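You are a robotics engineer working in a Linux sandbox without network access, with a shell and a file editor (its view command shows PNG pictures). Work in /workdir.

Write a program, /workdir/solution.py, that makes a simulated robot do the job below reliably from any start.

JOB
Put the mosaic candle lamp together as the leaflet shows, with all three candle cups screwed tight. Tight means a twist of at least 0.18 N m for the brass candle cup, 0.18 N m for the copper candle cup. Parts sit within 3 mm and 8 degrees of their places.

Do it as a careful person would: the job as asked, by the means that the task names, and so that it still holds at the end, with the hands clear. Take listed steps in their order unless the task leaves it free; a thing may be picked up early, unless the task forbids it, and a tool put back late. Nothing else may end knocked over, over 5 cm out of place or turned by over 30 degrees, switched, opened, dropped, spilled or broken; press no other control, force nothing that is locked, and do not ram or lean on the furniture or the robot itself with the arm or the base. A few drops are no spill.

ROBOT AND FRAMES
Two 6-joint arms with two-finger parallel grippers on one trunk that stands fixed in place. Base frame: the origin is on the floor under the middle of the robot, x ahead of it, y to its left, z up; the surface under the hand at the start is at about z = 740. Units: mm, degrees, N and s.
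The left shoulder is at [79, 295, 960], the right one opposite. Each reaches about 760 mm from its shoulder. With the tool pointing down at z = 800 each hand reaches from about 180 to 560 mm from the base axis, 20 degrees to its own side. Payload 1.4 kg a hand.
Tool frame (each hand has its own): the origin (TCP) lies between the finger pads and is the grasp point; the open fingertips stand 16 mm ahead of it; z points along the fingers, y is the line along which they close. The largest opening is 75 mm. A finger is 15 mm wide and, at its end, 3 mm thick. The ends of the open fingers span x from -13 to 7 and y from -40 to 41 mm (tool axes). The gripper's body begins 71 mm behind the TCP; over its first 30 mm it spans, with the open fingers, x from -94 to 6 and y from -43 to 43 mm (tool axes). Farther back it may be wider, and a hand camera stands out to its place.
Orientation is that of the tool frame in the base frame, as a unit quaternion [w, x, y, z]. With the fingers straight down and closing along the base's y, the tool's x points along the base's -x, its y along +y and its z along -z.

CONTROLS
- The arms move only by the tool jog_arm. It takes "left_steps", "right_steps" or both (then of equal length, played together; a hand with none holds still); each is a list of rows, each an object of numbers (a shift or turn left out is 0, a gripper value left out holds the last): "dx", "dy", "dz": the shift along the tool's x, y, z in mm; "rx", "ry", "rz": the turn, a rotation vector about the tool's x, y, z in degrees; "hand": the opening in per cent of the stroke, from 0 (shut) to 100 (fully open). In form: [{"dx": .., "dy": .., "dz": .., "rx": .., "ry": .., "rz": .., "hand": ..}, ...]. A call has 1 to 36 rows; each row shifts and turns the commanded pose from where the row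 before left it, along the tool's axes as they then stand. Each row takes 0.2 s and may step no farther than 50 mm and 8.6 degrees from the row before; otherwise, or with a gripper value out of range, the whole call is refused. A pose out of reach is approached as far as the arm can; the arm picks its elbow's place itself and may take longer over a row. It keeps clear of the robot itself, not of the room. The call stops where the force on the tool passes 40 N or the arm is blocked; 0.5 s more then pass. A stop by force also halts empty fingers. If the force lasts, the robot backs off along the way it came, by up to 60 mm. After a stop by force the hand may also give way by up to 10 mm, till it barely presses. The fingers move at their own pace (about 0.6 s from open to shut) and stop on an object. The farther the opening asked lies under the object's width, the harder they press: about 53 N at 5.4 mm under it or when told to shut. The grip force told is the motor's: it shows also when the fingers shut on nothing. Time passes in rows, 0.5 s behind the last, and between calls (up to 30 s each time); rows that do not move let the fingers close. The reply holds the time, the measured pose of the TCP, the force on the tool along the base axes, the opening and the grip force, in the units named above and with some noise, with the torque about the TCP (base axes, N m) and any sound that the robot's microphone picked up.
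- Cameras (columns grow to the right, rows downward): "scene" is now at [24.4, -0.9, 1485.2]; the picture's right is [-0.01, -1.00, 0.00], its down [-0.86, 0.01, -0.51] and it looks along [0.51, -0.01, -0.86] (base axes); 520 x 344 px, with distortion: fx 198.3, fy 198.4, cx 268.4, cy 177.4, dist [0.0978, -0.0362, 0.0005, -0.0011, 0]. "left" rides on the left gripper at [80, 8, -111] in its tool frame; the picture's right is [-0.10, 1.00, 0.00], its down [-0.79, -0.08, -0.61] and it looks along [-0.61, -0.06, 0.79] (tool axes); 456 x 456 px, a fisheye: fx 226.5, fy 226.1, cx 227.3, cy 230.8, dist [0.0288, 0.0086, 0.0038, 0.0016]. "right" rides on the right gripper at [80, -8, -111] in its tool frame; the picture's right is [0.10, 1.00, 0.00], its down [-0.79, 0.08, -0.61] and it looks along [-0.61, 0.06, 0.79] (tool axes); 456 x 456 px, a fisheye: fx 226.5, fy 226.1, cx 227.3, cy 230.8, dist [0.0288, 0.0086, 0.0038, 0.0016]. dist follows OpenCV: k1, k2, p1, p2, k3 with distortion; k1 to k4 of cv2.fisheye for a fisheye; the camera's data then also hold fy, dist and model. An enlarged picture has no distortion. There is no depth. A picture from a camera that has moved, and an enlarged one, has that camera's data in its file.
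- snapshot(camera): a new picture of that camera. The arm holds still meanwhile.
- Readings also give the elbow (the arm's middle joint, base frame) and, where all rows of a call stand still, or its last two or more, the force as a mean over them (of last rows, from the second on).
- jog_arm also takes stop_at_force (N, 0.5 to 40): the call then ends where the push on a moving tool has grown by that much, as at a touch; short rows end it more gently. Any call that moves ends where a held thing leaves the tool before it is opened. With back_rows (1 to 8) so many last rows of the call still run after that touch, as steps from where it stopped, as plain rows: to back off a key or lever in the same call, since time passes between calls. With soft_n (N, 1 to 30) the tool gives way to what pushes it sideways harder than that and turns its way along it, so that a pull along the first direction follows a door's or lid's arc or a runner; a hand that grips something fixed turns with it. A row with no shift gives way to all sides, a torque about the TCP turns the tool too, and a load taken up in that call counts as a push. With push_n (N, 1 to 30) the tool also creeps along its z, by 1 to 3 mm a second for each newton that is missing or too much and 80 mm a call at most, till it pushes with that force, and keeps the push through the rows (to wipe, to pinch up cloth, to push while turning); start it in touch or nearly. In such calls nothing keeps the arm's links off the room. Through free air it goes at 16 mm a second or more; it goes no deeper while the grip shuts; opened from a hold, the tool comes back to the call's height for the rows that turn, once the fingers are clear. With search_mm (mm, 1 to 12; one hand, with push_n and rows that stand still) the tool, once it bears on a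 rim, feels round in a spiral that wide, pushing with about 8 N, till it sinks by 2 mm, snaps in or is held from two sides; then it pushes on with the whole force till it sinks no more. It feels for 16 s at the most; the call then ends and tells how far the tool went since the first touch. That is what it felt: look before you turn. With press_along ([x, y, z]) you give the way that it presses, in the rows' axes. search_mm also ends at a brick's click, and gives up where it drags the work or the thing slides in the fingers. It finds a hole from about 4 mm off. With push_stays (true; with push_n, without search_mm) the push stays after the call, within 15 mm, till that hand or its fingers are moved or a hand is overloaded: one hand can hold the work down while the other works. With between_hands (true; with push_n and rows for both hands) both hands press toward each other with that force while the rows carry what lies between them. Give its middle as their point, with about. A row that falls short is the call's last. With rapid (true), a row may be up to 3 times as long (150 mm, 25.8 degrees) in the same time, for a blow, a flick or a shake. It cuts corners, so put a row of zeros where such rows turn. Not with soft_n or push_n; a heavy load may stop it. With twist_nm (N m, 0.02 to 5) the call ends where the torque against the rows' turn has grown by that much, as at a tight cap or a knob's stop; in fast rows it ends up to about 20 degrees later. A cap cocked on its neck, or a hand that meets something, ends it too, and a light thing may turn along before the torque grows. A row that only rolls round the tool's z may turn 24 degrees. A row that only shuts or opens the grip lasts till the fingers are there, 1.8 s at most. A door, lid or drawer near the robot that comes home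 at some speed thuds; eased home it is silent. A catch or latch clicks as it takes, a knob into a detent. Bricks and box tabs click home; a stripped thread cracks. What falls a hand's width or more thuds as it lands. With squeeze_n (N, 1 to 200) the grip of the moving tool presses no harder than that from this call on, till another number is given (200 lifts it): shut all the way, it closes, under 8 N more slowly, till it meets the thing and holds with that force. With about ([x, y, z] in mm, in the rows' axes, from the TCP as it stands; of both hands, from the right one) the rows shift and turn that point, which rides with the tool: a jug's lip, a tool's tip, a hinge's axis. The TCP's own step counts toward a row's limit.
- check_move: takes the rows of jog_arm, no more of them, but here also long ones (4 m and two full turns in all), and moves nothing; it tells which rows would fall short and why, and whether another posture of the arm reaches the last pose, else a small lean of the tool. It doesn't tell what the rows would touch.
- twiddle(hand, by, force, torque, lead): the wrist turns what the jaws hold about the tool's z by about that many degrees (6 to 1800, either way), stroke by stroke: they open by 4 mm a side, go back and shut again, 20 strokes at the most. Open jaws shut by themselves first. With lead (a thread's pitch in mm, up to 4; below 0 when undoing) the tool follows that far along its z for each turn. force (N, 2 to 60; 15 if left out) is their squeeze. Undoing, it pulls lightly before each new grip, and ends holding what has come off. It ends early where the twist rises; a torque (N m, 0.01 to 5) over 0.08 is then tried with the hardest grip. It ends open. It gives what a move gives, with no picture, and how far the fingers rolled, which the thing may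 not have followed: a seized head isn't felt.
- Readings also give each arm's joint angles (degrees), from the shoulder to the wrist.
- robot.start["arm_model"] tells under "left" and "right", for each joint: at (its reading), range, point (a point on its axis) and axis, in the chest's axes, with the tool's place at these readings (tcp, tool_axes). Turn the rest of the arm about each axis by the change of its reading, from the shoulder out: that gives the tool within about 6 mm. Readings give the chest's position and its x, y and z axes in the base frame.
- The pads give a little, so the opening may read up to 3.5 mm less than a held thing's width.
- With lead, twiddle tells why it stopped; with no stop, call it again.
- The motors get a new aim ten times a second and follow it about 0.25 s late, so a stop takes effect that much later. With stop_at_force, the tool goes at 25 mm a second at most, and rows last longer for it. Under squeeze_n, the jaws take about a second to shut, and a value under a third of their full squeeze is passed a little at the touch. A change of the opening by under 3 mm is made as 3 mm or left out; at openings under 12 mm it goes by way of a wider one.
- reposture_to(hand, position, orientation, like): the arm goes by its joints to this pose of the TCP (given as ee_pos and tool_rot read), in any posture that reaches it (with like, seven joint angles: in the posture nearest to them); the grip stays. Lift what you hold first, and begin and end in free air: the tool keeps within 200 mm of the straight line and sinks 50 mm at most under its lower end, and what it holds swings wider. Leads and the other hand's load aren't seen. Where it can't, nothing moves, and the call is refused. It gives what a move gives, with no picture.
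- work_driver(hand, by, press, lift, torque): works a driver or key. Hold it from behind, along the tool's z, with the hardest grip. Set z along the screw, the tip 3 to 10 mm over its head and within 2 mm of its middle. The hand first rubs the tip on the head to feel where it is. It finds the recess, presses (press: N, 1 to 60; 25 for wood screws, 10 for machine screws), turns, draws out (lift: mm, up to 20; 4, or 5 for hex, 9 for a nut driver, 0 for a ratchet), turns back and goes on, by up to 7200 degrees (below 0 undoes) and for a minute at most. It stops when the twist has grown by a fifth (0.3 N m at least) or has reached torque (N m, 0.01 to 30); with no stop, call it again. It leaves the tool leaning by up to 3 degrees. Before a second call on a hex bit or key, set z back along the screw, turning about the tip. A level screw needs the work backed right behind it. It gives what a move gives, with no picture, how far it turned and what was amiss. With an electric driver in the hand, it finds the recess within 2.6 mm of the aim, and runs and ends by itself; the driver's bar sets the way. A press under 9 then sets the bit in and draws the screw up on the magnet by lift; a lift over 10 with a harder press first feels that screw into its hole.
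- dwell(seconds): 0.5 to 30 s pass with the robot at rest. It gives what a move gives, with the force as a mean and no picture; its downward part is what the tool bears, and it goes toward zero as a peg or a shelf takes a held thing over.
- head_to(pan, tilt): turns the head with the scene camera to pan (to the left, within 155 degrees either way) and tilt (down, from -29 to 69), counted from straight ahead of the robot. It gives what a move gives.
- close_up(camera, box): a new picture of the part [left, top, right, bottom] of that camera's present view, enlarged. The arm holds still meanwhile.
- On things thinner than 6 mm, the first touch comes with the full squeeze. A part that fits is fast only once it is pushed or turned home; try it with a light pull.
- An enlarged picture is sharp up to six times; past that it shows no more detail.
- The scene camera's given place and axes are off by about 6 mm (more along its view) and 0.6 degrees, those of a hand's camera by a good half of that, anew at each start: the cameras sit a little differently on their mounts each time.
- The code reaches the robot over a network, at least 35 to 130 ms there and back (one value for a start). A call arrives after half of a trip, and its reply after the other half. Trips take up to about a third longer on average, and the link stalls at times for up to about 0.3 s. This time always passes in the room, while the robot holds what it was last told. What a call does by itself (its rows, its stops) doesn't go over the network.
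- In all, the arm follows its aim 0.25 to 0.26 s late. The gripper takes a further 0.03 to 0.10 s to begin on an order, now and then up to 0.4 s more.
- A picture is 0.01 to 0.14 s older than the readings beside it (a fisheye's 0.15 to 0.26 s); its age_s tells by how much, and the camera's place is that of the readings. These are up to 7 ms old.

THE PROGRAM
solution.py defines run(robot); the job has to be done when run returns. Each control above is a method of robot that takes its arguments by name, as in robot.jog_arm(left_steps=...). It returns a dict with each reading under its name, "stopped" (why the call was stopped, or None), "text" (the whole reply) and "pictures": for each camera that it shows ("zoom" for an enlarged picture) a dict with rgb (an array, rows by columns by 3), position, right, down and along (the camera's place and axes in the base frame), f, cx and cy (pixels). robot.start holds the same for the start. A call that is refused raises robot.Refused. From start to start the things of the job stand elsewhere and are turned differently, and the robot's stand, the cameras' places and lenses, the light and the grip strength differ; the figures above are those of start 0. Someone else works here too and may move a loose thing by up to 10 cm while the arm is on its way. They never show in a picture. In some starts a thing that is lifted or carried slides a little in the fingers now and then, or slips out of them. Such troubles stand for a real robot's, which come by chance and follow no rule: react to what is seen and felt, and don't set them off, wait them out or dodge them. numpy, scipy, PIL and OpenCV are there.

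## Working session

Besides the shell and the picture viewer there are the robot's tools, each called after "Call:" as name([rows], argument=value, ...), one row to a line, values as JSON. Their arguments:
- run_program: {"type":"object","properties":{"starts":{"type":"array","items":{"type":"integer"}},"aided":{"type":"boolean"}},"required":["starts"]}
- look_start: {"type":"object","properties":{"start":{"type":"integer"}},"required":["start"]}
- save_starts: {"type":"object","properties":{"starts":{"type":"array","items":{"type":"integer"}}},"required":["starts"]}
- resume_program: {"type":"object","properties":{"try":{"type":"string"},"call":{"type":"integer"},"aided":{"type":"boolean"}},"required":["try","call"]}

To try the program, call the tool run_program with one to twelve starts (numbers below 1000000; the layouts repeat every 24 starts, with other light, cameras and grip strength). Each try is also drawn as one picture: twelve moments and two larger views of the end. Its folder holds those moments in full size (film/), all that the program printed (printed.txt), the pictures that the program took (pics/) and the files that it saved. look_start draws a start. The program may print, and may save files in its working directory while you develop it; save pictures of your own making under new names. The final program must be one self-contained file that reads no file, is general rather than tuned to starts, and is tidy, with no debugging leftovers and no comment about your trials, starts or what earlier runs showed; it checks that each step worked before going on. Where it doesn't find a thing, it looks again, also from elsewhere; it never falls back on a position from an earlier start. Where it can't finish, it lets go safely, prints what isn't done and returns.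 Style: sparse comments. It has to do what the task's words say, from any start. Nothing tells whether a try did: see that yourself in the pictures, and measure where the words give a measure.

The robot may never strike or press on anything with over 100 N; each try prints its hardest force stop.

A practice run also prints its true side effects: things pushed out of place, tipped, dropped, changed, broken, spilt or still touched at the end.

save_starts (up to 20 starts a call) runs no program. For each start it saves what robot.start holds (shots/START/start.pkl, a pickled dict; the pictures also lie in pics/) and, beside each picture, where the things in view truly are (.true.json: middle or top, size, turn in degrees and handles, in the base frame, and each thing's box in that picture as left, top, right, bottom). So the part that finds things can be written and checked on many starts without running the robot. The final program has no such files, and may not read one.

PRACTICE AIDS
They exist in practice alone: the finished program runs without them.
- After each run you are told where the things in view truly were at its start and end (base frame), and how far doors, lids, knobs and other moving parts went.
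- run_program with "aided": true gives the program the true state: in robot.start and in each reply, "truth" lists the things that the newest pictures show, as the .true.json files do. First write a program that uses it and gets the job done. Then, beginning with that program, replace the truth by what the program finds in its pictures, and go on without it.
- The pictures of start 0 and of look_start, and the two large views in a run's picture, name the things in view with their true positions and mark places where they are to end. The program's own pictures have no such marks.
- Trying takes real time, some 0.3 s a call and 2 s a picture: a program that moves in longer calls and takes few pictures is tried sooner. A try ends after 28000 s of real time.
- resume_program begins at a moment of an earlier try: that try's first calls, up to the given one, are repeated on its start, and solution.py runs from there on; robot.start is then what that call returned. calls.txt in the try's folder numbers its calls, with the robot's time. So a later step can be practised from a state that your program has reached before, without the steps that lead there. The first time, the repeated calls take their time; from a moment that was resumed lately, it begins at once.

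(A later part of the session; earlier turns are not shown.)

```bash
cd /workdir; cat src/80_bench.py; cat src/65_space.py
```

```text
# ---------------------------------------------------------------- keeping track of the things

FAIR_MATCH, GOOD_MATCH = .38, .55
BERTH = [0, 0, 0, 0, 0, 20, 0, 20]  # widens blocks for a hand that only looks
# Poses from which the left hand may look for parts that the head does not see: x, y, heading, tilt.
LOOKOUTS = list(itertools.product((260, 340, 460, 600), (130, 330, 530), (-80, -40, 0, 40, 80), (-20, 0, 30)))


class Bench(Planner):
    """Moves the arms about in free air and keeps the places of the things up to date."""

    def __init__(self, rig):
        super().__init__(rig)
        self.missing = [Thing(rig.belief, *part) for part in PARTS]
        self.foot, self.top, self.alarms, self.stale = self.missing[0], None, [], True
        self.uncalibrated, self.lookouts_used = list(rig.arms), np.zeros((2, len(LOOKOUTS)))

    def others(self, *skip):
        groups = [solids("leaflet", T) for T in self.leaflets] + [thing.bodies for thing in self.things if thing not in skip]
        return sum(groups, [(PLATFORM, HERE)])

    def travel(self, arm, T, opening=None):
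        q, room = arm.solve(T)
        if room < -3:
            raise Trouble(f"the {arm.name} arm cannot reach there")
        if stopped := arm.sweep(self.route(arm, q, max(arm.gap, opening or 0)), opening=opening):
            raise Trouble(f"the {arm.name} arm was stopped ({stopped})")

    def park(self, arm):
        if arm.miss(parking(arm.side)) > 70:
            self.travel(arm, parking(arm.side))

    def use(self, arm):
        self.park(self.rig.arms[arm.side > 0])

    def lose(self, thing):
        self.things.remove(thing)
        self.missing.append(thing)
        thing.carrier, thing.fitted, thing.strayed, self.stale = None, False, True, True

    def gather(self, chart, region):
        """Looks for the missing parts in a chart."""
        wanted = [(thing.kind, thing.colour) for thing in self.missing]
        for part, base, seat, _ in find(chart, region, wanted, self.others()):
            thing = next(thing for thing in self.missing if (thing.kind, thing.colour) == part)
            thing.put(base, seat, 12)
            fit = Sighting([chart], thing, thing.bodies, thing.middle, self.others())
            if fit.match > .3 and fit.surprise < 2:
                fit.accept()
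            self.missing.remove(thing)
            self.things.append(thing)

    def survey(self):
        """Charts the table with the head camera, and with the hands' where that is not enough."""
        head = self.rig.head
        for arm in self.rig.arms:
            self.park(arm)
        wide = head.turn(0, 58)
        chart = Chart([head.close_up(apply(wide.T, np.array([[u - .3, v - .198, 1], [u + .3, v + .198, 1]]) * 800))
                       for v in (-.195, .185) for u in (-.575, 0, .575)])
        if self.top is None:
            self.top = chart.table_top()
            self.leaflets, self.rim = chart.leaflet(self.top), ConvexHull(on_table(*np.nonzero(self.top))[::7, :2]).equations
        for thing in self.loose() + [thing for thing in self.things if thing is self.foot and len(self.lamp()) < 2]:
            shown = chart.draw(thing.bodies) > 0
            if shown.any() and (chart.valid & (chart.draw(self.others(thing)) == 0))[shown].mean() > .6:
                fit = Sighting([chart], thing, thing.bodies, thing.middle, self.others(thing))
                if fit.match < .3 or chart.solid[shown].mean() < .5:
                    self.lose(thing)
        self.gather(chart, self.top)
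        if self.missing and not self.uncalibrated:
            self.scout(chart)
        self.stale = False

    def scout(self, chart):
        """Looks for missing parts with the hands' cameras, each time from where most comes into sight that has not been seen well."""
        cells, arms = np.s_[12::25, 12::25], self.rig.arms
        X = on_table(*np.indices(CHART_SIZE))[cells]
        need = 1.0 * ((X[..., :2] @ self.rim[:, :2].T + self.rim[:, 2]).max(-1) < 50)
        poses = np.array([[pose([x, arm.side * y, 990]) @ aimed(rad(arm.side * yaw), rad(tilt)) for x, y, yaw, tilt in LOOKOUTS] for arm in arms])
        sights = np.zeros(poses.shape[:2] + need.shape, bool)
        for a, arm in enumerate(arms):
            view = arm.blind_view()
            for k in np.flatnonzero(effort(arm, poses[a], STROKE, self.rows() + BERTH, [0]) < 5):
                M = arm.tool @ inv(poses[a, k])
                shown = view.shows(apply(M, X.reshape(-1, 3))).reshape(need.shape) & (norm(X - apply(inv(M), view.eye), axis=-1) < 520)
                sights[a, k] = morph(shown, cv2.MORPH_ERODE, disc(1))
        for _ in range(8):
            need[morph(chart.valid & (chart.draw(self.others()) == 0), cv2.MORPH_ERODE, disc(25))[cells]] /= 8
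            gains = (sights * need).sum((2, 3)) / 2 ** self.lookouts_used
            a, k = np.unravel_index(gains.argmax(), gains.shape)
            need[sights[a, k]] /= 2
            self.lookouts_used[a, k] += 1
            self.use(arms[a])
            self.travel(arms[a], poses[a, k])
            chart = Chart([arms[a].snapshot()])
            self.gather(chart, self.top | chart.table_top())
            if not self.missing:
                return

    def glance(self, arm, spot):
        """Makes sure that nothing unknown lies near the spot."""
        chart = Chart([arm.snapshot()])
        bare = self.top & chart.valid & ~morph(chart.draw(self.others()), cv2.MORPH_DILATE, disc(14))
        if 2 * (bare & chart.solid).sum() >= bare.sum():
            return
        X = on_table(*np.nonzero(morph(bare & chart.solid, cv2.MORPH_OPEN, disc(5))))
        near = norm(X[:, :2] - spot[:2], axis=1) < 170
        for alarm in self.alarms:
            near &= norm(X - alarm, axis=1) > 25
        if near.any():
            self.alarms += list(X[near][::max(1, near.sum() // 20)])
            self.stale = True
            raise Trouble("something has been moved")

    def look(self, arm, thing, riders=(), frame=None, pivot=None, tries=2):
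        """Takes a close look at a thing and what rides on it, and gives its pose as seen."""
        group = [thing, *riders]
        frame, pivot = (thing.corners(), thing.middle) if frame is None else (frame, pivot)
        turns = rad([0, -10, 10, -20, 20] if thing.lying else [0, -4, 4, -8, 8] if thing.kind == "bar" and not thing.fitted else [0])
        for attempt in range(tries):
            if attempt:
                thing.loosen(7)
            search = min(3 + 3 * np.sqrt(np.diag(thing.spread(arm.blind_view(), pivot)[1])[:3].max()), 32)
            view = arm.close_up((frame[:, None] + box_corners(-search, search)).reshape(-1, 3))
            bodies, others = [body for each in group for body in each.bodies], self.others(*group)
            fit = max((Sighting([view], thing, bodies, pivot, others, search, nudge(np.r_[np.zeros(5), turn], pivot)) for turn in turns),
                      key=lambda fit: fit.match - .01 * fit.surprise)
            if fit.match > (FAIR_MATCH if norm(fit.found[:3]) < 8 else GOOD_MATCH) and fit.count > 40 and fit.surprise < 5:
                return fit.accept()
        return None

    def sight(self, arm, thing):
        """As look, for a thing that has to be there."""
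        seen = self.look(arm, thing)
        if seen is None:
            if not thing.fitted:
                self.lose(thing)
            raise Trouble(f"the {thing} is not where it was")
        return seen

    def exposure(self, arm, thing):
        """The share of a thing's outline that other things do not hide from the hand's camera."""
        view = arm.blind_view()
        return len(outline(view, thing.bodies, self.others(thing))) / max(len(outline(view, thing.bodies)), 1)

    def lies_as_thought(self, arm, thing):
        """Checks which way up a part lies, which the head does not show well, and puts that right."""
        kind, others, reversible = thing.kind, self.others(thing), thing.kind in ("ball", "column")

        def best(poses, margin, tilt):
            view = arm.close_up(thing.corners(margin))
            fits = [Fit([view], solids(kind, T), thing.middle, (4, 4, 1 + 8 * tilt, tilt, tilt, .2), 8, others) for T in poses]
            k = np.argmax([fit.match for fit in fits])
            return fits[k].match, fits[k].M @ poses[k]

        flipped = nudge(np.r_[np.zeros(5), np.pi], thing.middle) @ thing.T if thing.lying else thing.T @ up(HEIGHT[kind]) @ spin(0, np.pi)
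        match, T = best([thing.T] if reversible else [thing.T, flipped], 8, .01)
        if match < .62:
            match, T = best([pose([*thing.middle[:2], TABLE]) @ spin(2, turn) @ resting(kind, pitch)
                             for pitch in range(0, 91 if reversible else 181, 15)
                             for turn in np.linspace(0, 2 * np.pi, int(22 * np.sin(rad(pitch))) + 1, endpoint=False)], 1.3 * HEIGHT[kind] + 10, .2)
            match -= .13
        if match < .62 or T[:3, 2] @ thing.T[:3, 2] > .97:
            return True
        thing.lay(T)
        return False

    def in_hand(self, arm):
        """Measures how the load sits between the fingers; tells whether it was seen there."""
        thing, tool = arm.load, arm.tool
        axes, pads = np.kron(np.eye(2), tool[:3, :3]), apply(tool, [0, 0, 6])
        turns = [np.zeros(3), *(rad(a) * tool[:3, 1] for a in (-40, -20, 20, 40)), *(rad(a) * EZ for a in (-18, 18))]
        slips = [up(-drop) @ nudge(np.r_[0, 0, 0, turn], pads) for drop in (0, 15, 30) for turn in turns]
        for slide, guesses in ((3, slips[:1]), (10, slips)) if arm.gap > 4 else ():
            view = arm.close_up(np.vstack([apply(slip, thing.corners(slide + 2)) for slip in guesses[::len(turns)]]))
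            doubt = axes @ np.diag(np.square([slide, 1.5, slide, slide / 100, slide / 50, slide / 100])) @ axes.T
            fit = max((Fit([view], solids(thing.kind, slip @ thing.T), pads, doubt, slide + 1) for slip in guesses),
                      key=lambda fit: fit.match * (fit.count > 40))
            if fit.match > GOOD_MATCH:
                thing.seat = inv(tool) @ fit.M @ fit.bodies[0][1]
                return True
        return False

    def square_rod(self, doubt=np.inf):
        """Measures how the square part of the rod is turned; doubt is how many degrees the belief may be off."""
        foot, offs = self.foot, np.arange(-45, 45)
        turns, scores = heading(foot.T[:3, 0]) + rad(offs), -(offs / doubt) ** 2 / 20
        for arm, yaws in itertools.product(self.nearest_arms(foot), (range(-30, 31, 15), (-75, -60, 60, 75), (-120, -90, 90, 120))):
            if self.viewpoint([arm], foot, yaws, [15, 30, 45, 60], [120, 160, 200, 240]):
                seen = self.sight(arm, foot)
                scores += rod_scores(arm.close_up(apply(seen, box_corners([-12, -12, 82], [12, 12, 146]))), seen[:3, 3], turns)
                best = scores.argmax()
                self.rig.belief.reset(foot.slot[2:], turns[best], .01)
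                if scores[best] > scores[np.abs(wrap(offs - offs[best], 90)) > 6].max() + .15:
                    return

    def nearest_arms(self, thing):
        return sorted(self.rig.arms, key=lambda arm: norm(thing.middle - shoulder(arm.side)))

    def viewpoint(self, arms, thing, yaws, tilts, heights):
        """Takes the first of the arms that can get there to a safe pose from which its camera shows the thing."""
        poses = np.array([pose([*thing.middle[:2], thing.T[2, 3] + height]) @ spin(2, rad(yaw)) @ pose([back, 0, 0]) @ aimed(0, rad(tilt))
                          for yaw in yaws for tilt in tilts for height in heights
                          for back in [100 - (height + 100) * np.tan(rad(min(tilt + 25, 55)))]])
        for arm in arms:
            costs = effort(arm, poses, 60, self.rows() + BERTH, [0], 2)
            if costs.min() < NEVER:
                self.use(arm)
                self.travel(arm, poses[costs.argmin()], 60)
                return arm
        return None

    def calibrate(self, arm):
        """Looks at a few things from several postures, to learn how arm and camera are off."""
        marks = sorted((thing for thing in self.loose() if thing.kind not in ("cup", "bar")),
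                       key=lambda thing: norm(thing.middle[:2] - [430, 250 * arm.side]))
        for yaw, tilt in ((0, 0), (-80, -22), (80, -22), (0, 45), (80, 20), (-80, 20)):
            if any(self.viewpoint([arm], mark, [yaw - 15, yaw, yaw + 15], [tilt], [150, 190]) for mark in marks[:4]):
                if not yaw and not tilt:
                    Fingers(arm).learn(arm)
                view = arm.blind_view()
                shown = [thing for thing in marks if view.shows(thing.corners(10), 50).all() and self.exposure(arm, thing) > .7]
                for thing in sorted(shown, key=lambda thing: norm(thing.middle - view.eye))[:3]:
                    if self.look(arm, thing) is None:
                        marks.remove(thing)
                        self.lose(thing)


# ---------------------------------------------------------------- free space

# Upright blocks with rounded corners: x, half length, half width, corner radius, bottom, top.
BLOCKS = {
    "foot": [(0, 0, 0, 72, 0, 12), (0, 0, 0, 66, 12, 17), (0, 0, 0, 50, 17, 25), (0, 0, 0, 22, 25, 32), (0, 4, 4, 0, 32, 114), (0, 0, 0, 4, 114, 173)],
    "bell": [(0, 0, 0, 21.8, 0, 15), (0, 0, 0, 16, 15, 26)],
    "ball": [(0, 0, 0, 25, 0, 38), (0, 0, 0, 19, 38, 44)],
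    "bar": [(0, 95, 7.5, 0, 0, 12), (0, 15, 16, 0, 0, 12), *[(x, 0, 0, r, 0, top) for x in (-95, 95) for r, top in ((16, 12), (4, 25))]],
    "column": [(0, 0, 0, 14, 0, 45)],
    "pan": [(0, 0, 0, 30, 0, 12)],
    "cup": [(0, 0, 0, 14, 0, 34)],
    "candle": [(0, 0, 0, 9.2, 0, 45)],
    "shade": [(0, 0, 0, 30, 0, 62), (0, 0, 0, 26, 62, 80)],
    "leaflet": [(97 + z * .29, 97 - z * .29, 210, 0, z, z + 33) for z in range(0, 260, 33)],
}
# The robot's platform, shoulders and mast: x, y, heading, half length, half width, corner radius, bottom, top.
ROBOT_BODY = np.array([(30, 0, 0, 130, 432, 10, 830, 872), (60, 300, 0, 0, 0, 80, 840, 1030), (60, -300, 0, 0, 0, 80, 840, 1030),
                       (-60, 0, 0, 0, 0, 70, 840, 1500)], float)
PLATFORM = Block((-100, -436, 845), (163, 436, 862))


def parking(side):
    return pose([230, 480 * side, 1050]) @ aimed(rad(45 * side), rad(20))


def parked(side):
    return 170, 420 * side, 0, 0, 0, 130, 1020, 1400


def blocks(kind, T, pad=0):
    if T[2, 2] > .9:
        rows = [(*apply(T, [x, 0, 0])[:2], heading(T[:3, 0]), a, b, r, T[2, 3] + z0, T[2, 3] + z1) for x, a, b, r, z0, z1 in BLOCKS[kind]]
    else:
        low, high = EXTENT[kind]
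        middle, half = apply(T, (low + high) / 2), (high - low) / 2
        turn = heading(T[:3, 2 if abs(T[2, 2]) < .7 and kind != "bar" else 0])
        a, b, c = np.abs(spin(2, -turn)[:3, :3] @ T[:3, :3]) @ half
        rows = [(*middle[:2], turn, a, b, 0, middle[2] - c, middle[2] + c)]
    return np.array(rows, float) + [0, 0, 0, 0, 0, pad, -pad, pad]


def skin(kind):
    """Points on a part's outside, as spheres (x, y, z, radius)."""
    out = []
    for x, a, b, r, z0, z1 in BLOCKS[kind]:
        if r:
            turn = np.linspace(0, 2 * np.pi, int(r * .45) + 4, endpoint=False)
            ring = np.c_[x + r * np.cos(turn), r * np.sin(turn)]
        else:
            ring = [(x + u, v) for u in np.linspace(-a, a, int(a / 7) + 2) for v in (-b, b)]
        out += [(*p, z, 0) for p in ring for z in np.linspace(z0, z1, int((z1 - z0) / 25) + 2)]
    return np.array(out, float)


def finger_spheres():
    out = []
    for z in (14.5, 9, 2, -6, -16, -28, -42, -54, -64):
        back = np.interp(-z, [-16, 0, 42, 60], [-6, -14, -50, -94])
        r = np.interp(-z, [-16, 8, 70], [3, 7, 27]) / 2
        for x in np.linspace(7 - min(r, 6), back + min(r, 6), int((7 - back) / (9 - z / 6)) + 2):
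            out += [(x, y, z, min(r, 6)) for y in {min(r, 6), 2 * r - min(r, 6)}]
    return np.array(out)


SKIN = {kind: skin(kind) for kind in BLOCKS}
FINGER_SPHERES = finger_spheres()
PALM_SPHERES = np.array(
    [(x, y, -78, 8) for x in np.linspace(-88, 0, 7) for y in np.linspace(-38, 38, 6)]
    + [(x, y, -64, 6) for x in np.linspace(-88, -30, 7) for y in np.linspace(-36, 36, 9)]
    + [(x, y, -92, 12) for x in (-84, -44, -4) for y in (-33, 0, 33)]
    + [(-44, 0, -118, 34), (-44, 0, -180, 72), (86, -6, -120, 14.5), (86, 6, -120, 14.5)]
    + [(x, 0, -128, 8) for x in range(-5, 80, 12)], float)


def hand_spheres(opening):
    finger = FINGER_SPHERES + [0, opening / 2, 0, 0]
    return np.vstack([finger, finger * [1, -1, 1, 1], PALM_SPHERES])


def carried(spheres, T):
    X = apply(T, spheres[:, :3])
    return np.concatenate([X, np.broadcast_to(spheres[:, 3:], X.shape[:-1] + (1,))], -1)


def forearm(side, q):
    elbow, wrist = (F[:, None, :3, 3] for F in frames(side, q)[2:4])
    X = elbow + (wrist - elbow) * np.linspace(0, 1, 5)[:, None]
    return np.concatenate([X, X[..., :1] * 0 + 55], -1)


def gaps(S, rows, far=40):
    """Least distance from each set of spheres to each block, up to far."""
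    out, shape = np.full((len(S), len(rows)), float(far)), S.shape[:2]
    x, y, z, size = np.ascontiguousarray(S.reshape(-1, 4).T, np.float32)
    low, owner = z - size, np.repeat(np.arange(shape[0]), shape[1])
    for k, (cx, cy, turn, a, b, r, z0, z1) in enumerate(rows):
        i = np.flatnonzero(low < z1 + far)
        i = i[np.maximum(np.abs(x[i] - cx), np.abs(y[i] - cy)) - size[i] < a + b + r + far]
        if len(i):
            dx, dy, c, s = x[i] - cx, y[i] - cy, np.cos(turn), np.sin(turn)
            u, v = np.abs(dx * c + dy * s) - a, np.abs(dy * c - dx * s) - b
            flat = np.hypot(u.clip(0), v.clip(0)) + np.maximum(u, v).clip(max=0) - r
            high = np.maximum(z0 - z[i], z[i] - z1)
            np.minimum.at(out[:, k], owner[i], np.hypot(flat.clip(0), high.clip(0)) + np.maximum(flat, high).clip(max=0) - size[i])
    return out


def clearance(S, rows, far=40):
    return gaps(S, rows, far).min(1, initial=far)


def over_table(S):
    return (S[..., 2] - S[..., 3]).min(-1) - TABLE
```

```bash
cd /workdir; cat src/70_plan.py
```

```text
# ---------------------------------------------------------------- choosing grips and places

NEVER = 1e3
TRAIL = 150.0  # a towed bar swings about a point this far behind the hand
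TURNS = spin(2, rad(np.arange(0, 360, 10.0)))
TURNS_LYING = rad([-110, -50, 0, 50, 110, 180])
# Overturned parts that a hand cannot turn right round are let go at this lean and height, and settle on their base.
TIPPED = [("bell", 40, 0), ("pan", 66, 28)]
# The leaflet's steps: part, colour, side of the lamp, height of its seat, height of what it has to pass over.
STEPS = [("bell", "brass", 0, 32, 173), ("ball", "painted", 0, 58, 173), ("bar", "brass", 0, 102, 173), ("column", "brass", 0, 114, 173),
         ("pan", "brass", 1, 114, 127), ("pan", "brass", -1, 114, 127), ("pan", "brass", 0, 159, 173),
         ("cup", "brass", 1, 118, 127), ("cup", "brass", -1, 118, 127), ("cup", "copper", 0, 163, 173),
         ("candle", "white", 1, 134, 152), ("candle", "white", -1, 134, 152), ("candle", "white", 0, 179, 197),
         ("shade", "blue", 1, 118, 182), ("shade", "blue", -1, 118, 182), ("shade", "red", 0, 163, 227)]
# Per kind: height on the part, the point along the finger that meets it, and the width there.
HOLDS = {
    "foot": [(60, 0, 8), (90, 0, 8), (104, 0, 8)],
    "bell": [(5, 11, 43)],
    "ball": [(22, 0, 50), (24, 10, 50)],
    "bar": [(6, 11, 32)],
    "column": [(22, 0, 28), (40, 9, 28)],
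    "pan": [(7, 11, 59.5)],
    "cup": [(22, 8, 27)],
    "candle": [(32, 9, 18), (35, 12, 18)],
    "shade": [(39, 0, 60), (76, 9, 45)],
}
# Tilts of the hand with which a part may go onto the lamp: least, best, most.
FITTING_TILT = {"bell": (-30, -22, -15), "ball": (-30, -20, -10), "bar": (-15, -5, 0), "column": (-10, 5, 30), "pan": (-15, 0, 35),
                "candle": (-15, 0, 42), "shade": (-10, 10, 60)}


class Grip:
    """A way of holding a part: T is the tool's pose in the part's frame."""

    def __init__(self, T, width, cost=0.0, fitting=NEVER, spare=14):
        self.T, self.width, self.cost, self.fitting = T, width, cost, fitting
        self.opening, self.key = min(width + spare, STROKE), T.round(1).tobytes()


class Move:
    """One carrying of a part: hold is the tool's pose on the part, place the tool's pose at the end,
    goal the part's."""

    def __init__(self, cost, arm, grip, hold, place, goal, final=False):
        self.cost, self.arm, self.grip, self.hold, self.place, self.goal, self.final = cost, arm, grip, hold, place, goal, final


def pinch(height, tilt, depth, middle=1):
    return up(height) @ aimed(0, rad(tilt)) @ pose([-middle, 0, -depth])


def off_floor(T, floor=2):
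    return up(max(0, floor - (apply(T, FINGER_SPHERES[:, :3])[:, 2] - FINGER_SPHERES[:, 3]).min())) @ T


def grips(kind):
    out = [Grip(pinch(27, 0, 0, 0), 28, 0, 0)] if kind == "cup" else []
    low, best, high = FITTING_TILT.get(kind, (0, 0, -1))
    for k, (height, depth, width) in enumerate(HOLDS[kind]):
        for tilt in {best, -30, -15, 0, 15, 30, 42, 48, 53, 57, 61, 66, 72}:
            fitting = abs(tilt - best) / 25 if k == 0 and low <= tilt <= high else NEVER
            out.append(Grip(off_floor(pinch(height, tilt, depth)), width, k + abs(tilt) / 100, fitting))
    return out


def lying_grips(kind):
    if kind in ("bar", "pan"):
        return [Grip(up(HEIGHT[kind]) @ spin(0, np.pi) @ grip.T, grip.width) for grip in grips(kind) if kind == "pan"]
    height, _, width = HOLDS[kind][0]
    depth, length = 12 if kind == "candle" else 8, HEIGHT[kind]
    out = [Grip(pinch(height, way * tilt, depth), width, abs(tilt - 90) / 200, spare=20)
           for tilt in (140, 125, 110, 90, 70, 55, 48, 44, 40) for way in (1, -1)]
    out += [Grip(pinch(length / 2 + way * (length / 2 - 8), tilt - way * 90, 11), width, 2, spare=26)
            for tilt in (46, 52, 55, 58) for way in (1, -1)]
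    if kind in ("cup", "column"):
        ends = up(length / 2) @ spin(1, -np.pi / 2)
        out += [Grip(ends @ spin(2, turn) @ pinch(0, tilt, depth), length, 1.5) for tilt in (0, 25, 45, 54) for turn in rad([-90, 90])]
    return out


def towing_grips():
    """Grips on the bar's +x end: by the disc, or else by the stud."""
    end = pose([ARM_REACH, 0, 0])
    return [Grip(end @ spin(2, rad(turn + flip)) @ off_floor(pinch(6, tilt, 11)), 32, abs(turn) / 60)
            for turn in (-30, -15, 0, 15, 30) for flip in (0, 180) for tilt in (15, 30, 42, 50)] + [
        Grip(end @ turn @ off_floor(pinch(19, tilt, 11), 14), 8, 2) for turn in TURNS[::2] for tilt in (30, 42, 50, 56)]


def fingertips(tilt, roll, floor):
    """The tool's pose at which the shut fingertips end just over the origin."""
    return off_floor(aimed(0, rad(tilt)) @ spin(2, rad(roll)) @ up(-15), floor)


def raking_grips():
    """Shut fingertips set into a pan. Rolling the hand lifts its camera off the table, so that it can reach farther."""
    return [Grip(pose([-5, 0, 0]) @ fingertips(tilt, roll, 4), 0, abs(roll) / 30, spare=0)
            for tilt, rolls in ((42, [0]), (50, [0]), (56, [-35, 35]), (61, [-50, 50]), (65, [-62, 62])) for roll in rolls]


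def pushing_hands():
    """Poses of a shut hand that pushes. Tilted and rolled, it gets under the bar."""
    rolls = {0: [0], 25: [-150, -90, 0, 90, 150, 180], 35: [-150, 150, 180], 45: [-90, -45, 0, 45, 90], 60: [-90, -60, 60, 90]}
    return np.array([turn @ fingertips(tilt, roll, 6) for turn in TURNS[::2] for tilt in rolls for roll in rolls[tilt]])


def likenesses(kind, T):
    """Poses that a part at T may be taken to have, and what each costs."""
    if kind == "bar":
        return T @ TURNS[::18], np.zeros(2)
    if abs(T[2, 2]) > .9:
        return T @ TURNS, np.abs(wrap(np.arange(0, 360, 10), 90)) / 30 * (kind == "foot")
    return T @ spin(2, heading(T[2, :2])) @ TURNS[::18], np.zeros(2)


def effort(arm, tools, opening, rows, lifts, care=1):
    """Cost of having the tool at each of these poses and at these heights above them."""
    cost, hand = np.full(len(tools), NEVER), hand_spheres(opening)
    poses = up(np.array(lifts, float))[:, None] @ tools
    ok = np.flatnonzero(joints(arm.side, poses)[1].min(0) > -12)
    ok = ok[over_table(carried(hand, tools[ok])) > 1] if len(ok) else ok
    if len(ok):
        q, room = arm.solve(poses[:, ok])
        room = room.min(0)
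        ok, q, room = ok[room > 0], q[:, room > 0], room[room > 0]
    if len(ok):
        S = np.concatenate([carried(hand, poses[:, ok].reshape(-1, 4, 4)), forearm(arm.side, q.reshape(-1, 6))], 1)
        clear = clearance(S, np.vstack([rows, parked(-arm.side)]), 16).reshape(len(lifts), -1).min(0)
        cost[ok] = np.where(clear > 0, care * 25 / (np.minimum(room, 30) + 3) + 12 / (clear.clip(0) + 2), NEVER)
    return cost


def blinded(tools):
    """Whether the robot's platform would hide the fingers' work from the hand's camera."""
    return (tools[:, 0, 3] < 235) & (tools[:, 2, 3] < PLATFORM.low[2]) & (apply(tools, [LENS])[:, 0, 0] < PLATFORM.high[0] + 5)


def lifts_for(kind):
    return np.linspace(0, 140 if kind == "foot" else 100, 4)


def across(T):
    """The foot's pose, counted so that its x is the one of its four directions that runs most nearly left."""
    return T @ spin(2, np.pi / 2 + wrap(heading(T[:3, 0]), np.pi / 2) - heading(T[:3, 0]))


def lamp_room(T):
    """The floor space that the finished lamp takes."""
    return np.array([(*T[:2, 3], heading(across(T)[:3, 0]), a, 0, r, TABLE, 1000) for a, r in ((0, 76), (ARM_REACH, 36))])


def lamp_blocks(T):
    return np.vstack([blocks("foot", T, 5)] + [blocks(kind, across(T) @ pose([side * ARM_REACH, 0, z]), 5) for kind, _, side, z, _ in STEPS])


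def awkwardness(T):
    return ((T[0, 3] - 288) / 25) ** 2 + (T[1, 3] / 40) ** 2 + (deg(wrap(heading(T[:3, 0]), np.pi / 2)) / 22) ** 2


def hand_space(tools):
    """Blocks round a hand at these poses, to keep other things out of."""
    return np.array([(*apply(T, X)[:2], 0, 0, 0, r, TABLE, 1000)
                     for T in tools for X, r in (([0, 0, 0], 35), ([-44, 0, -90], 65), ([86, 0, -120], 25))])


class Planner:
    """Knows what is where, and finds ways through it."""

    def __init__(self, rig):
        self.rig, self.things, self.leaflets, self.foot, self.site, self.rim = rig, [], [], None, None, None

    def loose(self):
        return [thing for thing in self.things if thing.carrier is None and not thing.fitted and thing is not self.foot]

    def lamp(self):
        return [thing for thing in self.things if thing.fitted]

    def rows(self, skip=(), close=()):
        rows = [ROBOT_BODY] + [blocks("leaflet", T, 12) for T in self.leaflets]
        rows += [blocks(thing.kind, thing.T, 1 if thing in close else 5) for thing in self.things
                 if thing not in skip and not isinstance(thing.carrier, Arm)]
        return np.vstack(rows)

    def touched(self, S, things):
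        return [thing for thing in things if clearance(S, blocks(thing.kind, thing.T, 5), 10).min() < 4]

    def inland(self, kind, poses):
        """How far within the table's edge a part would lie at these poses."""
        return -(apply(poses, SKIN[kind][:, :3])[..., :2] @ self.rim[:, :2].T + self.rim[:, 2]).max((-1, -2))

    def overhung(self, kind, T):
        """Whether a part at T would strike the lamp on being lifted."""
        return clearance(carried(SKIN[kind], up(np.linspace(40, 100, 4)) @ T), self.rows(self.loose())).min() < 0

    def ways(self, thing):
        return grips(thing.kind) + ([] if thing.T[2, 2] > .9 and thing.carrier is None else lying_grips(thing.kind))

    def holds(self, kind, T, ways, rows, wanted=True, entry=None, askew=(0,)):
        """Per arm and grip, the cost of holding a part at T and the best tool pose for it."""
        rows = np.vstack([rows, blocks(kind, T, 1)])
        lifts = np.linspace(0, entry, 5) if entry else lifts_for(kind)
        poses, extra = likenesses(kind, T)
        extra, turns = np.add.outer(np.abs(askew) / 4, extra).ravel(), spin(2, rad(askew))[:, None]
        costs, best = np.full((2, len(ways)), NEVER), np.zeros((2, len(ways), 4, 4))
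        for a, g in np.argwhere(np.broadcast_to(wanted, costs.shape)):
            tools = poses @ ways[g].T
            pads = pose(apply(tools, [[0, 0, 9]])[:, 0])
            tools = (pads @ turns @ inv(pads) @ tools).reshape(-1, 4, 4)
            cost = effort(self.rig.arms[a], tools, ways[g].opening, rows, lifts, 2 if entry else 1) + extra + 8 * blinded(tools)
            costs[a, g], best[a, g] = cost.min(), tools[cost.argmin()]
        return costs, best

    def spots(self, thing, keep_out):
        """Free places for a part, well within reach and spread out."""
        turns = TURNS[:18:3] if thing.kind == "bar" else TURNS[:1]
        grid = np.stack(np.meshgrid(np.arange(240, 570, 20), np.arange(-460, 470, 20), TABLE), -1).reshape(-1, 3)
        poses = (pose(grid)[:, None] @ turns).reshape(-1, 4, 4)
        room = clearance(carried(SKIN[thing.kind], poses), np.vstack([self.rows([thing]), lamp_room(self.site), *keep_out]), 60)
        room[self.inland(thing.kind, poses) < 20] = 0
        away = norm(np.abs(poses[:, :2, 3]) - [340, 230], axis=1)
        out = []
        for k in np.argsort(away / 5 - room):
            if room[k] > 14 and all(norm(poses[k, :2, 3] - T[:2, 3]) > 65 for T in out):
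                out.append(poses[k])
        seats = [resting(thing.kind, pitch) for pitch in PITCHES[thing.kind] if pitch % 180]
        seats += [up(height) @ resting(kind, pitch) for kind, pitch, height in TIPPED if kind == thing.kind]
        lying = [T @ spin(2, heading(shoulder(side) - T[:3, 3]) + turn) @ seat for seat in seats if thing.T[2, 2] < .9
                 for side in SIDE.values() for T in [T for T in out if side * T[1, 3] > 0][:8 if side * thing.T[1, 3] > 0 else 2]
                 for turn in TURNS_LYING]
        return out[:26] + lying

    def carry(self, thing, target=None, entry=None, keep_out=()):
        """The next move that brings a part to the target on the lamp, maybe by way of the table.
        Without a target the part is only got out of the way."""
        kind, ways, rows, moves = thing.kind, self.ways(thing), self.rows([thing], self.lamp() if thing.raised else ()), []
        if thing.carrier is None and not thing.raised and self.overhung(kind, thing.T):
            return None
        if thing.carrier is None:
            straight = self.holds(kind, thing.T, ways, rows)
            skew = self.holds(kind, thing.T, ways, rows, askew=(0, -10, 10, -20, 20)) if thing.lying else straight
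        else:
            ways.append(Grip(inv(thing.seat), thing.carrier.gap + 2))
            costs = np.full((2, len(ways)), NEVER)
            costs[self.rig.arms.index(thing.carrier), -1] = 0
            straight = skew = costs, np.broadcast_to(thing.carrier.tool, costs.shape + (4, 4))
        toll, last = np.array([(grip.cost + 4, grip.fitting) for grip in ways]).T

        def offer(costs, places, goal, final=False):
            here, picks = straight if goal[2, 2] > .9 else skew
            here = here + [[3 * thing.grips_tried[arm.name, grip.key] for grip in ways] for arm in self.rig.arms]
            a, g = np.unravel_index((here + costs).argmin(), costs.shape)
            moves.append(Move((here + costs)[a, g], self.rig.arms[a], ways[g], inv(thing.T) @ picks[a, g], places[a, g], goal, final))

        if target is None:
            rows = np.vstack([rows, lamp_blocks(self.site)])
        else:
            fits, places = self.holds(kind, target, ways, self.rows([thing], self.lamp()), last < NEVER, entry)
            last = last + fits
            offer(toll + last, places, target, True)
        spots = [] if skew[0].min() >= NEVER or moves and moves[0].cost < last.min() + 13 else self.spots(thing, keep_out)
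        if spots:
            wanted = ((skew[0] < NEVER) | (last < NEVER)).any(0) | (thing.T[2, 2] < .9)
            there, places = map(np.array, zip(*[self.holds(kind, T, ways, rows, wanted) for T in spots]))
            upright = np.array(spots)[:, 2, 2]
            finish = np.select([upright > .9, upright > .3], [(there + toll + last).min((1, 2)), 60], NEVER)
            legs = (there[:, None] + there + toll).min((2, 3))
            for _ in range(2):
                finish = np.minimum(finish, (legs + finish).min(1))
            for k, T in enumerate(spots):
                offer(there[k] + toll + min(finish[k], 200 if thing.carrier else NEVER), places[k], T)
        best = min(moves, key=lambda move: move.cost, default=None)
        return best if best and best.cost < NEVER else None

    def crowding(self, thing):
        """The fewest neighbours that keep the hands from a part, and the space that has to be cleared."""
        others, ways = [other for other in self.loose() if other is not thing], self.ways(thing)
        costs, tools = self.holds(thing.kind, thing.T, ways, self.rows(self.loose()), askew=(0, -20, 20) if thing.lying else (0,))
        options = []
        for a, g in np.argwhere(costs < NEVER):
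            found = self.touched(carried(hand_spheres(ways[g].opening), up(lifts_for(thing.kind)) @ tools[a, g]), others)
            if found:
                options.append((costs[a, g] + 4 * len(found), found, hand_space([tools[a, g]])))
        return min(options, key=lambda option: option[0], default=(0, [], None))[1:]

    def trapped(self):
        """Parts that could not be reached any more once the lamp stands."""
        rows = np.vstack([self.rows(self.things), lamp_blocks(self.site)])
        return [thing for thing in self.loose() if norm((thing.T - self.site)[:2, 3]) < 240 and thing.kind != "bar"
                and self.holds(thing.kind, thing.T, self.ways(thing), rows)[0].min() > 6]

    def drag(self, thing, ways, paths, costs, poses, extra=0):
        """The best way to slide a part along one of the paths, the things in its way, and the space it needs."""
        kind, loose, lifts = thing.kind, [other for other in self.loose() if other is not thing], lifts_for(thing.kind)
        fixed, start = self.rows([thing, *loose]), paths[0][0]
        rows = fixed if kind == "pan" else np.vstack([fixed, blocks(kind, start)])
        starts = []
        for arm, grip in itertools.product(self.rig.arms, ways):
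            cost = effort(arm, poses @ grip.T, grip.opening, rows, lifts) + extra
            cost += grip.cost + 3 * thing.grips_tried[arm.name, grip.key]
            starts += [(cost[k], arm, grip, inv(start) @ poses[k] @ grip.T) for k in np.argsort(cost)[:3] if cost[k] < NEVER]
        starts = sorted(starts, key=lambda each: each[0])[:14]
        spaces = [np.vstack([blocks(kind, T)[0] + [0, 0, 0, 0, 0, 9 * (kind == "bar"), 0, 0] for T in path]
                            + ([lamp_room(path[-1])] if kind == "foot" else [])) for path in paths]
        skins = [carried(SKIN[other.kind], other.T[None]) for other in loose]
        berths = [min(16, clearance(S, blocks(kind, thing.T))[0] - 2) for S in skins]
        blockers = [{other for other, S, berth in zip(loose, skins, berths) if clearance(S, space, 30)[0] < berth} for space in spaces]
        best, least = (NEVER, None, [], None), min(5, clearance(carried(SKIN[kind], thing.T[None]), fixed)[0] - 1)
        for k in np.argsort([cost + 4 * len(found) for cost, found in zip(costs, blockers)]) if starts else ():
            if costs[k] + 4 * len(blockers[k]) + starts[0][0] + 2 > best[0]:
                break
            clear = clearance(carried(SKIN[kind], paths[k]), fixed)
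            for cost, arm, grip, hold in starts if clear.min() >= least else ():
                tools = paths[k] @ hold
                cost += costs[k] + effort(arm, tools[-1:], grip.opening, fixed, lifts)[0]
                if cost < best[0] and effort(arm, tools[1:-1:2], grip.width, fixed, [0]).max() < NEVER:
                    S = carried(hand_spheres(grip.opening), np.vstack([tools, up(lifts) @ tools[0], up(lifts) @ tools[-1]]))
                    found = blockers[k] | set(self.touched(S, loose))
                    if cost + 4 * len(found) < best[0]:
                        move = Move(cost, arm, grip, inv(thing.T) @ tools[0], tools[1:], paths[k][-1] @ inv(start) @ thing.T)
                        best = (cost + 4 * len(found), move, [other for other in loose if other in found], np.vstack([spaces[k], hand_space(tools)]))
        return best

    def drag_foot(self, foot):
        """Plans to slide the foot to where both arms can work on the lamp from above."""
        T = foot.T
        goals = [pose([x, y, TABLE]) @ spin(2, heading(T[:3, 0]) + rad(turn))
                 for x in (270, 290, 310, 330) for y in range(-120, 121, 30) for turn in range(-45, 46, 15)]
        goals = sorted((goal for goal in goals if self.inland("foot", goal) > 4), key=awkwardness)[:140]
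        paths = [between(T, goal, np.linspace(0, 1, 12)) for goal in goals]
        return self.drag(foot, grips("foot"), paths, [awkwardness(goal) for goal in goals], *likenesses("foot", T))[1:]

    def drag_bar(self, bar):
        """Plans to tow the bar by one end to where a hand can get at its middle."""
        ways, plans = grips("bar"), []
        holds = np.array([turn @ grip.T for grip in ways for turn in TURNS[::18]])
        tolls = np.repeat([5 * (grip.fitting >= NEVER) + grip.cost for grip in ways], 2)
        for start in bar.T @ TURNS[::18]:
            paths, costs = [], []
            for angle, length in itertools.product(rad(np.arange(-105, 106, 15)), range(60, 330, 40)):
                pulled = np.linspace(0, length, 12)
                turned = angle - 2 * np.arctan(np.tan(angle / 2) * np.exp(-pulled / TRAIL))
                path = start @ pose(np.outer(pulled, [np.cos(angle), np.sin(angle), 0]) + EX * ARM_REACH) @ spin(2, turned) @ pose(-EX * ARM_REACH)
                tools = up(np.array([[0], [100]])) @ path[-1] @ holds
                room = np.max([joints(arm.side, tools)[1].min(0) for arm in self.rig.arms], 0)
                cost = np.where(room > 8, 25 / room.clip(8, 30) + tolls, NEVER).min()
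                if cost < NEVER and min(clearance(carried(SKIN["bar"], path[-1:]), lamp_room(self.site))[0], self.inland("bar", path[-1])) > 15:
                    paths.append(path)
                    costs.append(cost + length / 100)
            plans += [self.drag(bar, towing_grips(), paths, costs, start[None])] if paths else []
        return min(plans, key=lambda plan: plan[0], default=(0, None, [], None))[1:]

    def drag_pan(self, pan):
        """Plans to rake a pan in to where a hand can close round it."""
        rows = np.vstack([self.rows(self.loose()), lamp_room(self.site)])
        goals = [pose(apply(spin(2, heading(shoulder(side) - pan.middle) + rad(turn)), EX * length)) @ pan.T
                 for side in SIDE.values() for turn in (-20, 0, 20) for length in (60, 100, 140)]
        costs = [self.holds("pan", T, grips("pan"), rows)[0].min() + norm(T - pan.T) / 100 + NEVER * (self.inland("pan", T) < 20) for T in goals]
        paths = [between(pan.T, T, np.linspace(0, 1, 12)) for T in goals]
        return self.drag(pan, raking_grips() if lean(pan.T) < 10 else [], paths, costs, *likenesses("pan", pan.T))[1:]

    def ways_in(self, arm, tools, sweep, rows, body):
        """Paths by which a shut hand comes down, runs in to one of these poses beside the body and sweeps on; with their costs."""
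        cost, near = np.zeros(len(tools)), np.vstack([rows, body])
        for shift, obstacles in ((HERE, near), *((shift, rows) for shift in sweep)):
            cost = np.maximum(cost, effort(arm, shift @ tools, 0, obstacles, [0]))
            tools, cost = tools[cost < NEVER], cost[cost < NEVER]
        for run in range(0, 121, 20):
            starts = pose(unit(tools[:, :3, 2] * [1, 1, 0]) * -run) @ tools
            cost = np.maximum(cost, effort(arm, starts, 0, near, [0]))
            total = np.maximum(cost, effort(arm, starts, 0, near, np.linspace(0, 100, 6))) + run / 40
            yield from ((total[k], np.array([starts[k], tools[k], *(sweep @ tools[k])])) for k in np.argsort(total)[:2] if total[k] < NEVER)

    def push_part(self, thing):
        """Plans to push a part with shut fingertips to where a hand can close round it."""
        kind, loose = thing.kind, [other for other in self.loose() if other is not thing]
        fixed, skin, hands, plans = self.rows([thing, *loose]), carried(SKIN[kind], thing.T[None]), pushing_hands(), []
        for turn, length in itertools.product(TURNS[::2], (45, 85)):
            way, grip = turn[:3, 0], Grip(turn, 0, spare=0)
            sweep = pose(np.outer(np.linspace(0, length + 15, 5), way))
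            path = sweep @ thing.T
            clear = clearance(carried(SKIN[kind], path), fixed)
            if clear.min() < min(5, clear[0] - 1) or self.inland(kind, path[-1]) < 20:
                continue
            goal = pose(way * length) @ thing.T
            worth = min(self.holds(kind, goal, self.ways(thing), fixed)[0].min() + NEVER * self.overhung(kind, goal), 50)
            worth += max(0, 270 - goal[0, 3]) / 2 - clear[-1] / 4
            tip = thing.middle + way * (((skin[0, :, :3] - thing.middle) @ way).min() - 15)
            for arm in self.rig.arms:
                for cost, tools in self.ways_in(arm, pose([*tip[:2], TABLE]) @ hands, sweep[1:], fixed, blocks(kind, thing.T, 2)):
                    plans.append((cost + worth + 3 * thing.grips_tried[arm.name, grip.key], arm, grip, tools, path))
        options = []
        for cost, arm, grip, tools, path in sorted(plans, key=lambda plan: plan[0])[:60]:
            S = carried(hand_spheres(0), np.vstack([up(lifts_for(kind)) @ tools[0], between(*tools[:2], [.5]), tools[1:]]))
            found = [other for other in loose if self.touched(S, [other]) or self.touched(carried(SKIN[kind], path[1:]), [other])]
            space = np.vstack([hand_space(tools), *(blocks(kind, T) for T in path)])
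            options.append((cost + 4 * len(found), Move(cost, arm, grip, None, tools, path[-1]), found, space))
        return min(options, key=lambda option: option[0], default=(0, None, [], None))[1:]

    def route(self, arm, goal, opening):
        """Joint angles through which the arm gets to the goal, well over everything on the table."""
        rows = np.vstack([self.rows(), parked(-arm.side), (500, 0, 0, 900, 900, 0, TABLE, TABLE + (80 if self.things else 175))])
        spheres = hand_spheres(opening)
        if arm.load:
            spheres = np.vstack([spheres, carried(SKIN[arm.load.kind], arm.load.seat)])

        def clear(a, b):
            q = np.linspace(a, b, int(deg(np.abs(b - a).max()) / 2.5) + 2)
            tools = true_tool(arm.side, q, arm.errors)
            return clearance(np.concatenate([carried(spheres, tools), forearm(arm.side, q)], 1), rows, 16).min()

        folds = [rad([0, -back, back * fold, 0, 0, 0]) for back in (5, 10, 17, 25, 35, 50) for fold in (0, .6, 1.2)]
        steps, ends = pose([[x, y * arm.side, z] for z in (0, 30, 70, 130) for x, y in ((0, 0), (40, 0), (20, 60))][1:]), []
        for q in (arm.q, goal):
            raised, room = arm.solve(steps @ true_tool(arm.side, q, arm.errors))
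            least = min(clear(q, q) - 1.5, 12)
            vias = [via for via in (*(q + folds), *raised[room > 0]) if (via > Q_LOW).all() and clear(q, via) >= least]
            ends.append([(0, q, least)] + [(norm(via - q), via, 12) for via in vias])
        pairs = sorted(itertools.product(*ends), key=lambda pair: pair[0][0] + pair[1][0])
        for floor in (6, 0):
            for (_, a, least_a), (_, b, least_b) in pairs:
                if clear(a, b) >= max(min(least_a, least_b), floor):
                    return [a, b, goal]
        raise Trouble(f"no free way for the {arm.name} arm")
```

```bash
cd /workdir; cat dev/calls.py; cat dev/pics.py; cat dev/mont.py; cat runs/047_start1079/printed.txt; tail -n 40 runs/047_start1079/calls.txt | cut -c1-260
```

```text
from lib import *
L=load(sys.argv[1]);a,b=int(sys.argv[2]),int(sys.argv[3])
for i in range(a,b+1):
    n,k,r=L[i]
    if n!='jog_arm': print(i,n,k.get('camera',''));continue
    h='left' if 'left_steps' in k else 'right';rows=k[h+'_steps'];T=tool_of(r,h)
    d=T[:3,:3]@np.sum([[x.get(c,0) for c in('dx','dy','dz')] for x in rows],0)
    print(i,h,len(rows),'cmd',d.round(1),'pos',r[h+'_ee_pos'],'q',r[h+'_joint angles'],'F',r[h+'_wrist_force'],'gap',r[h+'_finger_gap'],r[h+'_grip_force'],{x:y for x,y in k.items() if 'steps' not in x} or '',(r['stopped'] or '')[:50])
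"""pics.py RUN t0 t1 [cols size]: montage of the pictures taken in that time"""
import glob,os,sys
R=glob.glob('/workdir/runs/%s*'%sys.argv[1])[0];a,b=float(sys.argv[2]),float(sys.argv[3])
L=[l.split() for l in open(R+'/calls.txt') if l[0].isdigit()]
P=[l for l in L if l[3] in('close_up','snapshot')]
F=sorted((f for f in glob.glob(R+'/pics/*.png') if not os.path.basename(f).startswith('000')),key=lambda f:int(os.path.basename(f).split('_')[0]))
S=[f for l,f in zip(P,F) if a<float(l[1])<b]
print([(l[0],l[1],os.path.basename(f)[:4]) for l,f in zip(P,F) if a<float(l[1])<b])
os.system('python3 /workdir/dev/mont.py /tmp/m.png %s '%(' '.join(sys.argv[4:6]) or '6 300')+' '.join(S[:36]))
import sys,glob,os
from PIL import Image,ImageDraw
def mont(files,out='/tmp/a.png',cols=4,size=456):
    rows=(len(files)+cols-1)//cols
    W=Image.new('RGB',(cols*size,rows*size))
    for k,f in enumerate(files):
        i=Image.open(f).convert('RGB');sc=size/max(i.size);i=i.resize((int(i.size[0]*sc),int(i.size[1]*sc)),Image.LANCZOS)
        ImageDraw.Draw(i).text((3,3),os.path.basename(f),fill=(255,255,0))
        W.paste(i,((k%cols)*size,(k//cols)*size))
    W.save(out)
if __name__=='__main__':
    mont(sys.argv[4:],sys.argv[1],int(sys.argv[2]),int(sys.argv[3]))
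Trying again: the brass column is not where it was.
The brass cup is tight at 0.46 N m.
Trying again: the hand does not get down to the brass cup.
Trying again: jog_arm refused: row 1 steps farther than a row can; nothing moved.
Trying again: jog_arm refused: row 1 steps farther than a row can; nothing moved.
Trying again: jog_arm refused: row 1 steps farther than a row can; nothing moved.
Trying again: jog_arm refused: row 1 steps farther than a row can; nothing moved.
Trying again: jog_arm refused: row 1 steps farther than a row can; nothing moved.
Trying again: jog_arm refused: row 1 steps farther than a row can; nothing moved.
Trying again: jog_arm refused: row 1 steps farther than a row can; nothing moved.
Trying again: jog_arm refused: row 1 steps farther than a row can; nothing moved.
Trying again: jog_arm refused: row 1 steps farther than a row can; nothing moved.
Trying again: jog_arm refused: row 1 steps farther than a row can; nothing moved.
Trying again: jog_arm refused: row 1 steps farther than a row can; nothing moved.
Trying again: jog_arm refused: row 1 steps farther than a row can; nothing moved.
Trying again: jog_arm refused: row 1 steps farther than a row can; nothing moved.
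Trying again: jog_arm refused: row 1 steps farther than a row can; nothing moved.
Stopped: jog_arm refused: row 1 steps farther than a row can; nothing moved. Not done: brass cup, copper cup, white candle, white candle, white candle, blue shade, blue shade, red shade
823 1110.5 s jog_arm
824 1111.9 s jog_arm
825 1113.5 s jog_arm
826 1114.9 s jog_arm
827 1116.3 s jog_arm
828 1117.7 s jog_arm
829 1119.1 s jog_arm
830 1120.3 s jog_arm
831 1122.2 s jog_arm
832 1122.3 s close_up
833 1122.5 s close_up
834 1124.6 s jog_arm
835 1125.6 s jog_arm
836 1126.9 s jog_arm
837 1128.5 s jog_arm
838 1140.7 s jog_arm
839 1144.4 s jog_arm
840 1144.5 s close_up
841 1144.8 s close_up
842 1145.4 s snapshot
843 1146.9 s jog_arm
844 1147.7 s jog_arm
845 1148.5 s jog_arm
846 1148.7 s close_up
847 1149.8 s jog_arm
848 1150.7 s jog_arm
849 1151.5 s jog_arm
850 1151.6 s close_up
851 1152.8 s jog_arm
852 1153.6 s jog_arm
853 1154.4 s jog_arm
854 1155.2 s jog_arm
855 1156.1 s jog_arm
856 1156.9 s jog_arm
857 1157.7 s jog_arm
858 1158.5 s jog_arm
859 1159.3 s jog_arm
860 1160.3 s jog_arm
861 1161.5 s jog_arm
862 1163.1 s jog_arm
```

```bash
cd /workdir; python3 dev/pics.py 047_start1079 1120 1165 4 420; ls runs/047_start1079 runs/047_start1079/film; ls runs/047_start1079/pics | sort -n | tail -12
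```

```text
[('832', '1122.3', '886_'), ('833', '1122.5', '887_'), ('840', '1144.5', '894_'), ('841', '1144.8', '895_'), ('842', '1145.4', '896_'), ('846', '1148.7', '900_'), ('850', '1151.6', '904_')]
runs/047_start1079:
calls.txt
film
film.png
pics
printed.txt
solution.py

runs/047_start1079/film:
00_0s.png
01_48s.png
02_101s.png
03_154s.png
04_217s.png
05_303s.png
06_468s.png
07_621s.png
08_764s.png
09_895s.png
10_1108s.png
11_1280s.png
887_zoom.json
887_zoom.png
894_zoom.json
894_zoom.png
895_zoom.json
895_zoom.png
896_right.json
896_right.png
900_zoom.json
900_zoom.png
904_zoom.json
904_zoom.png
```

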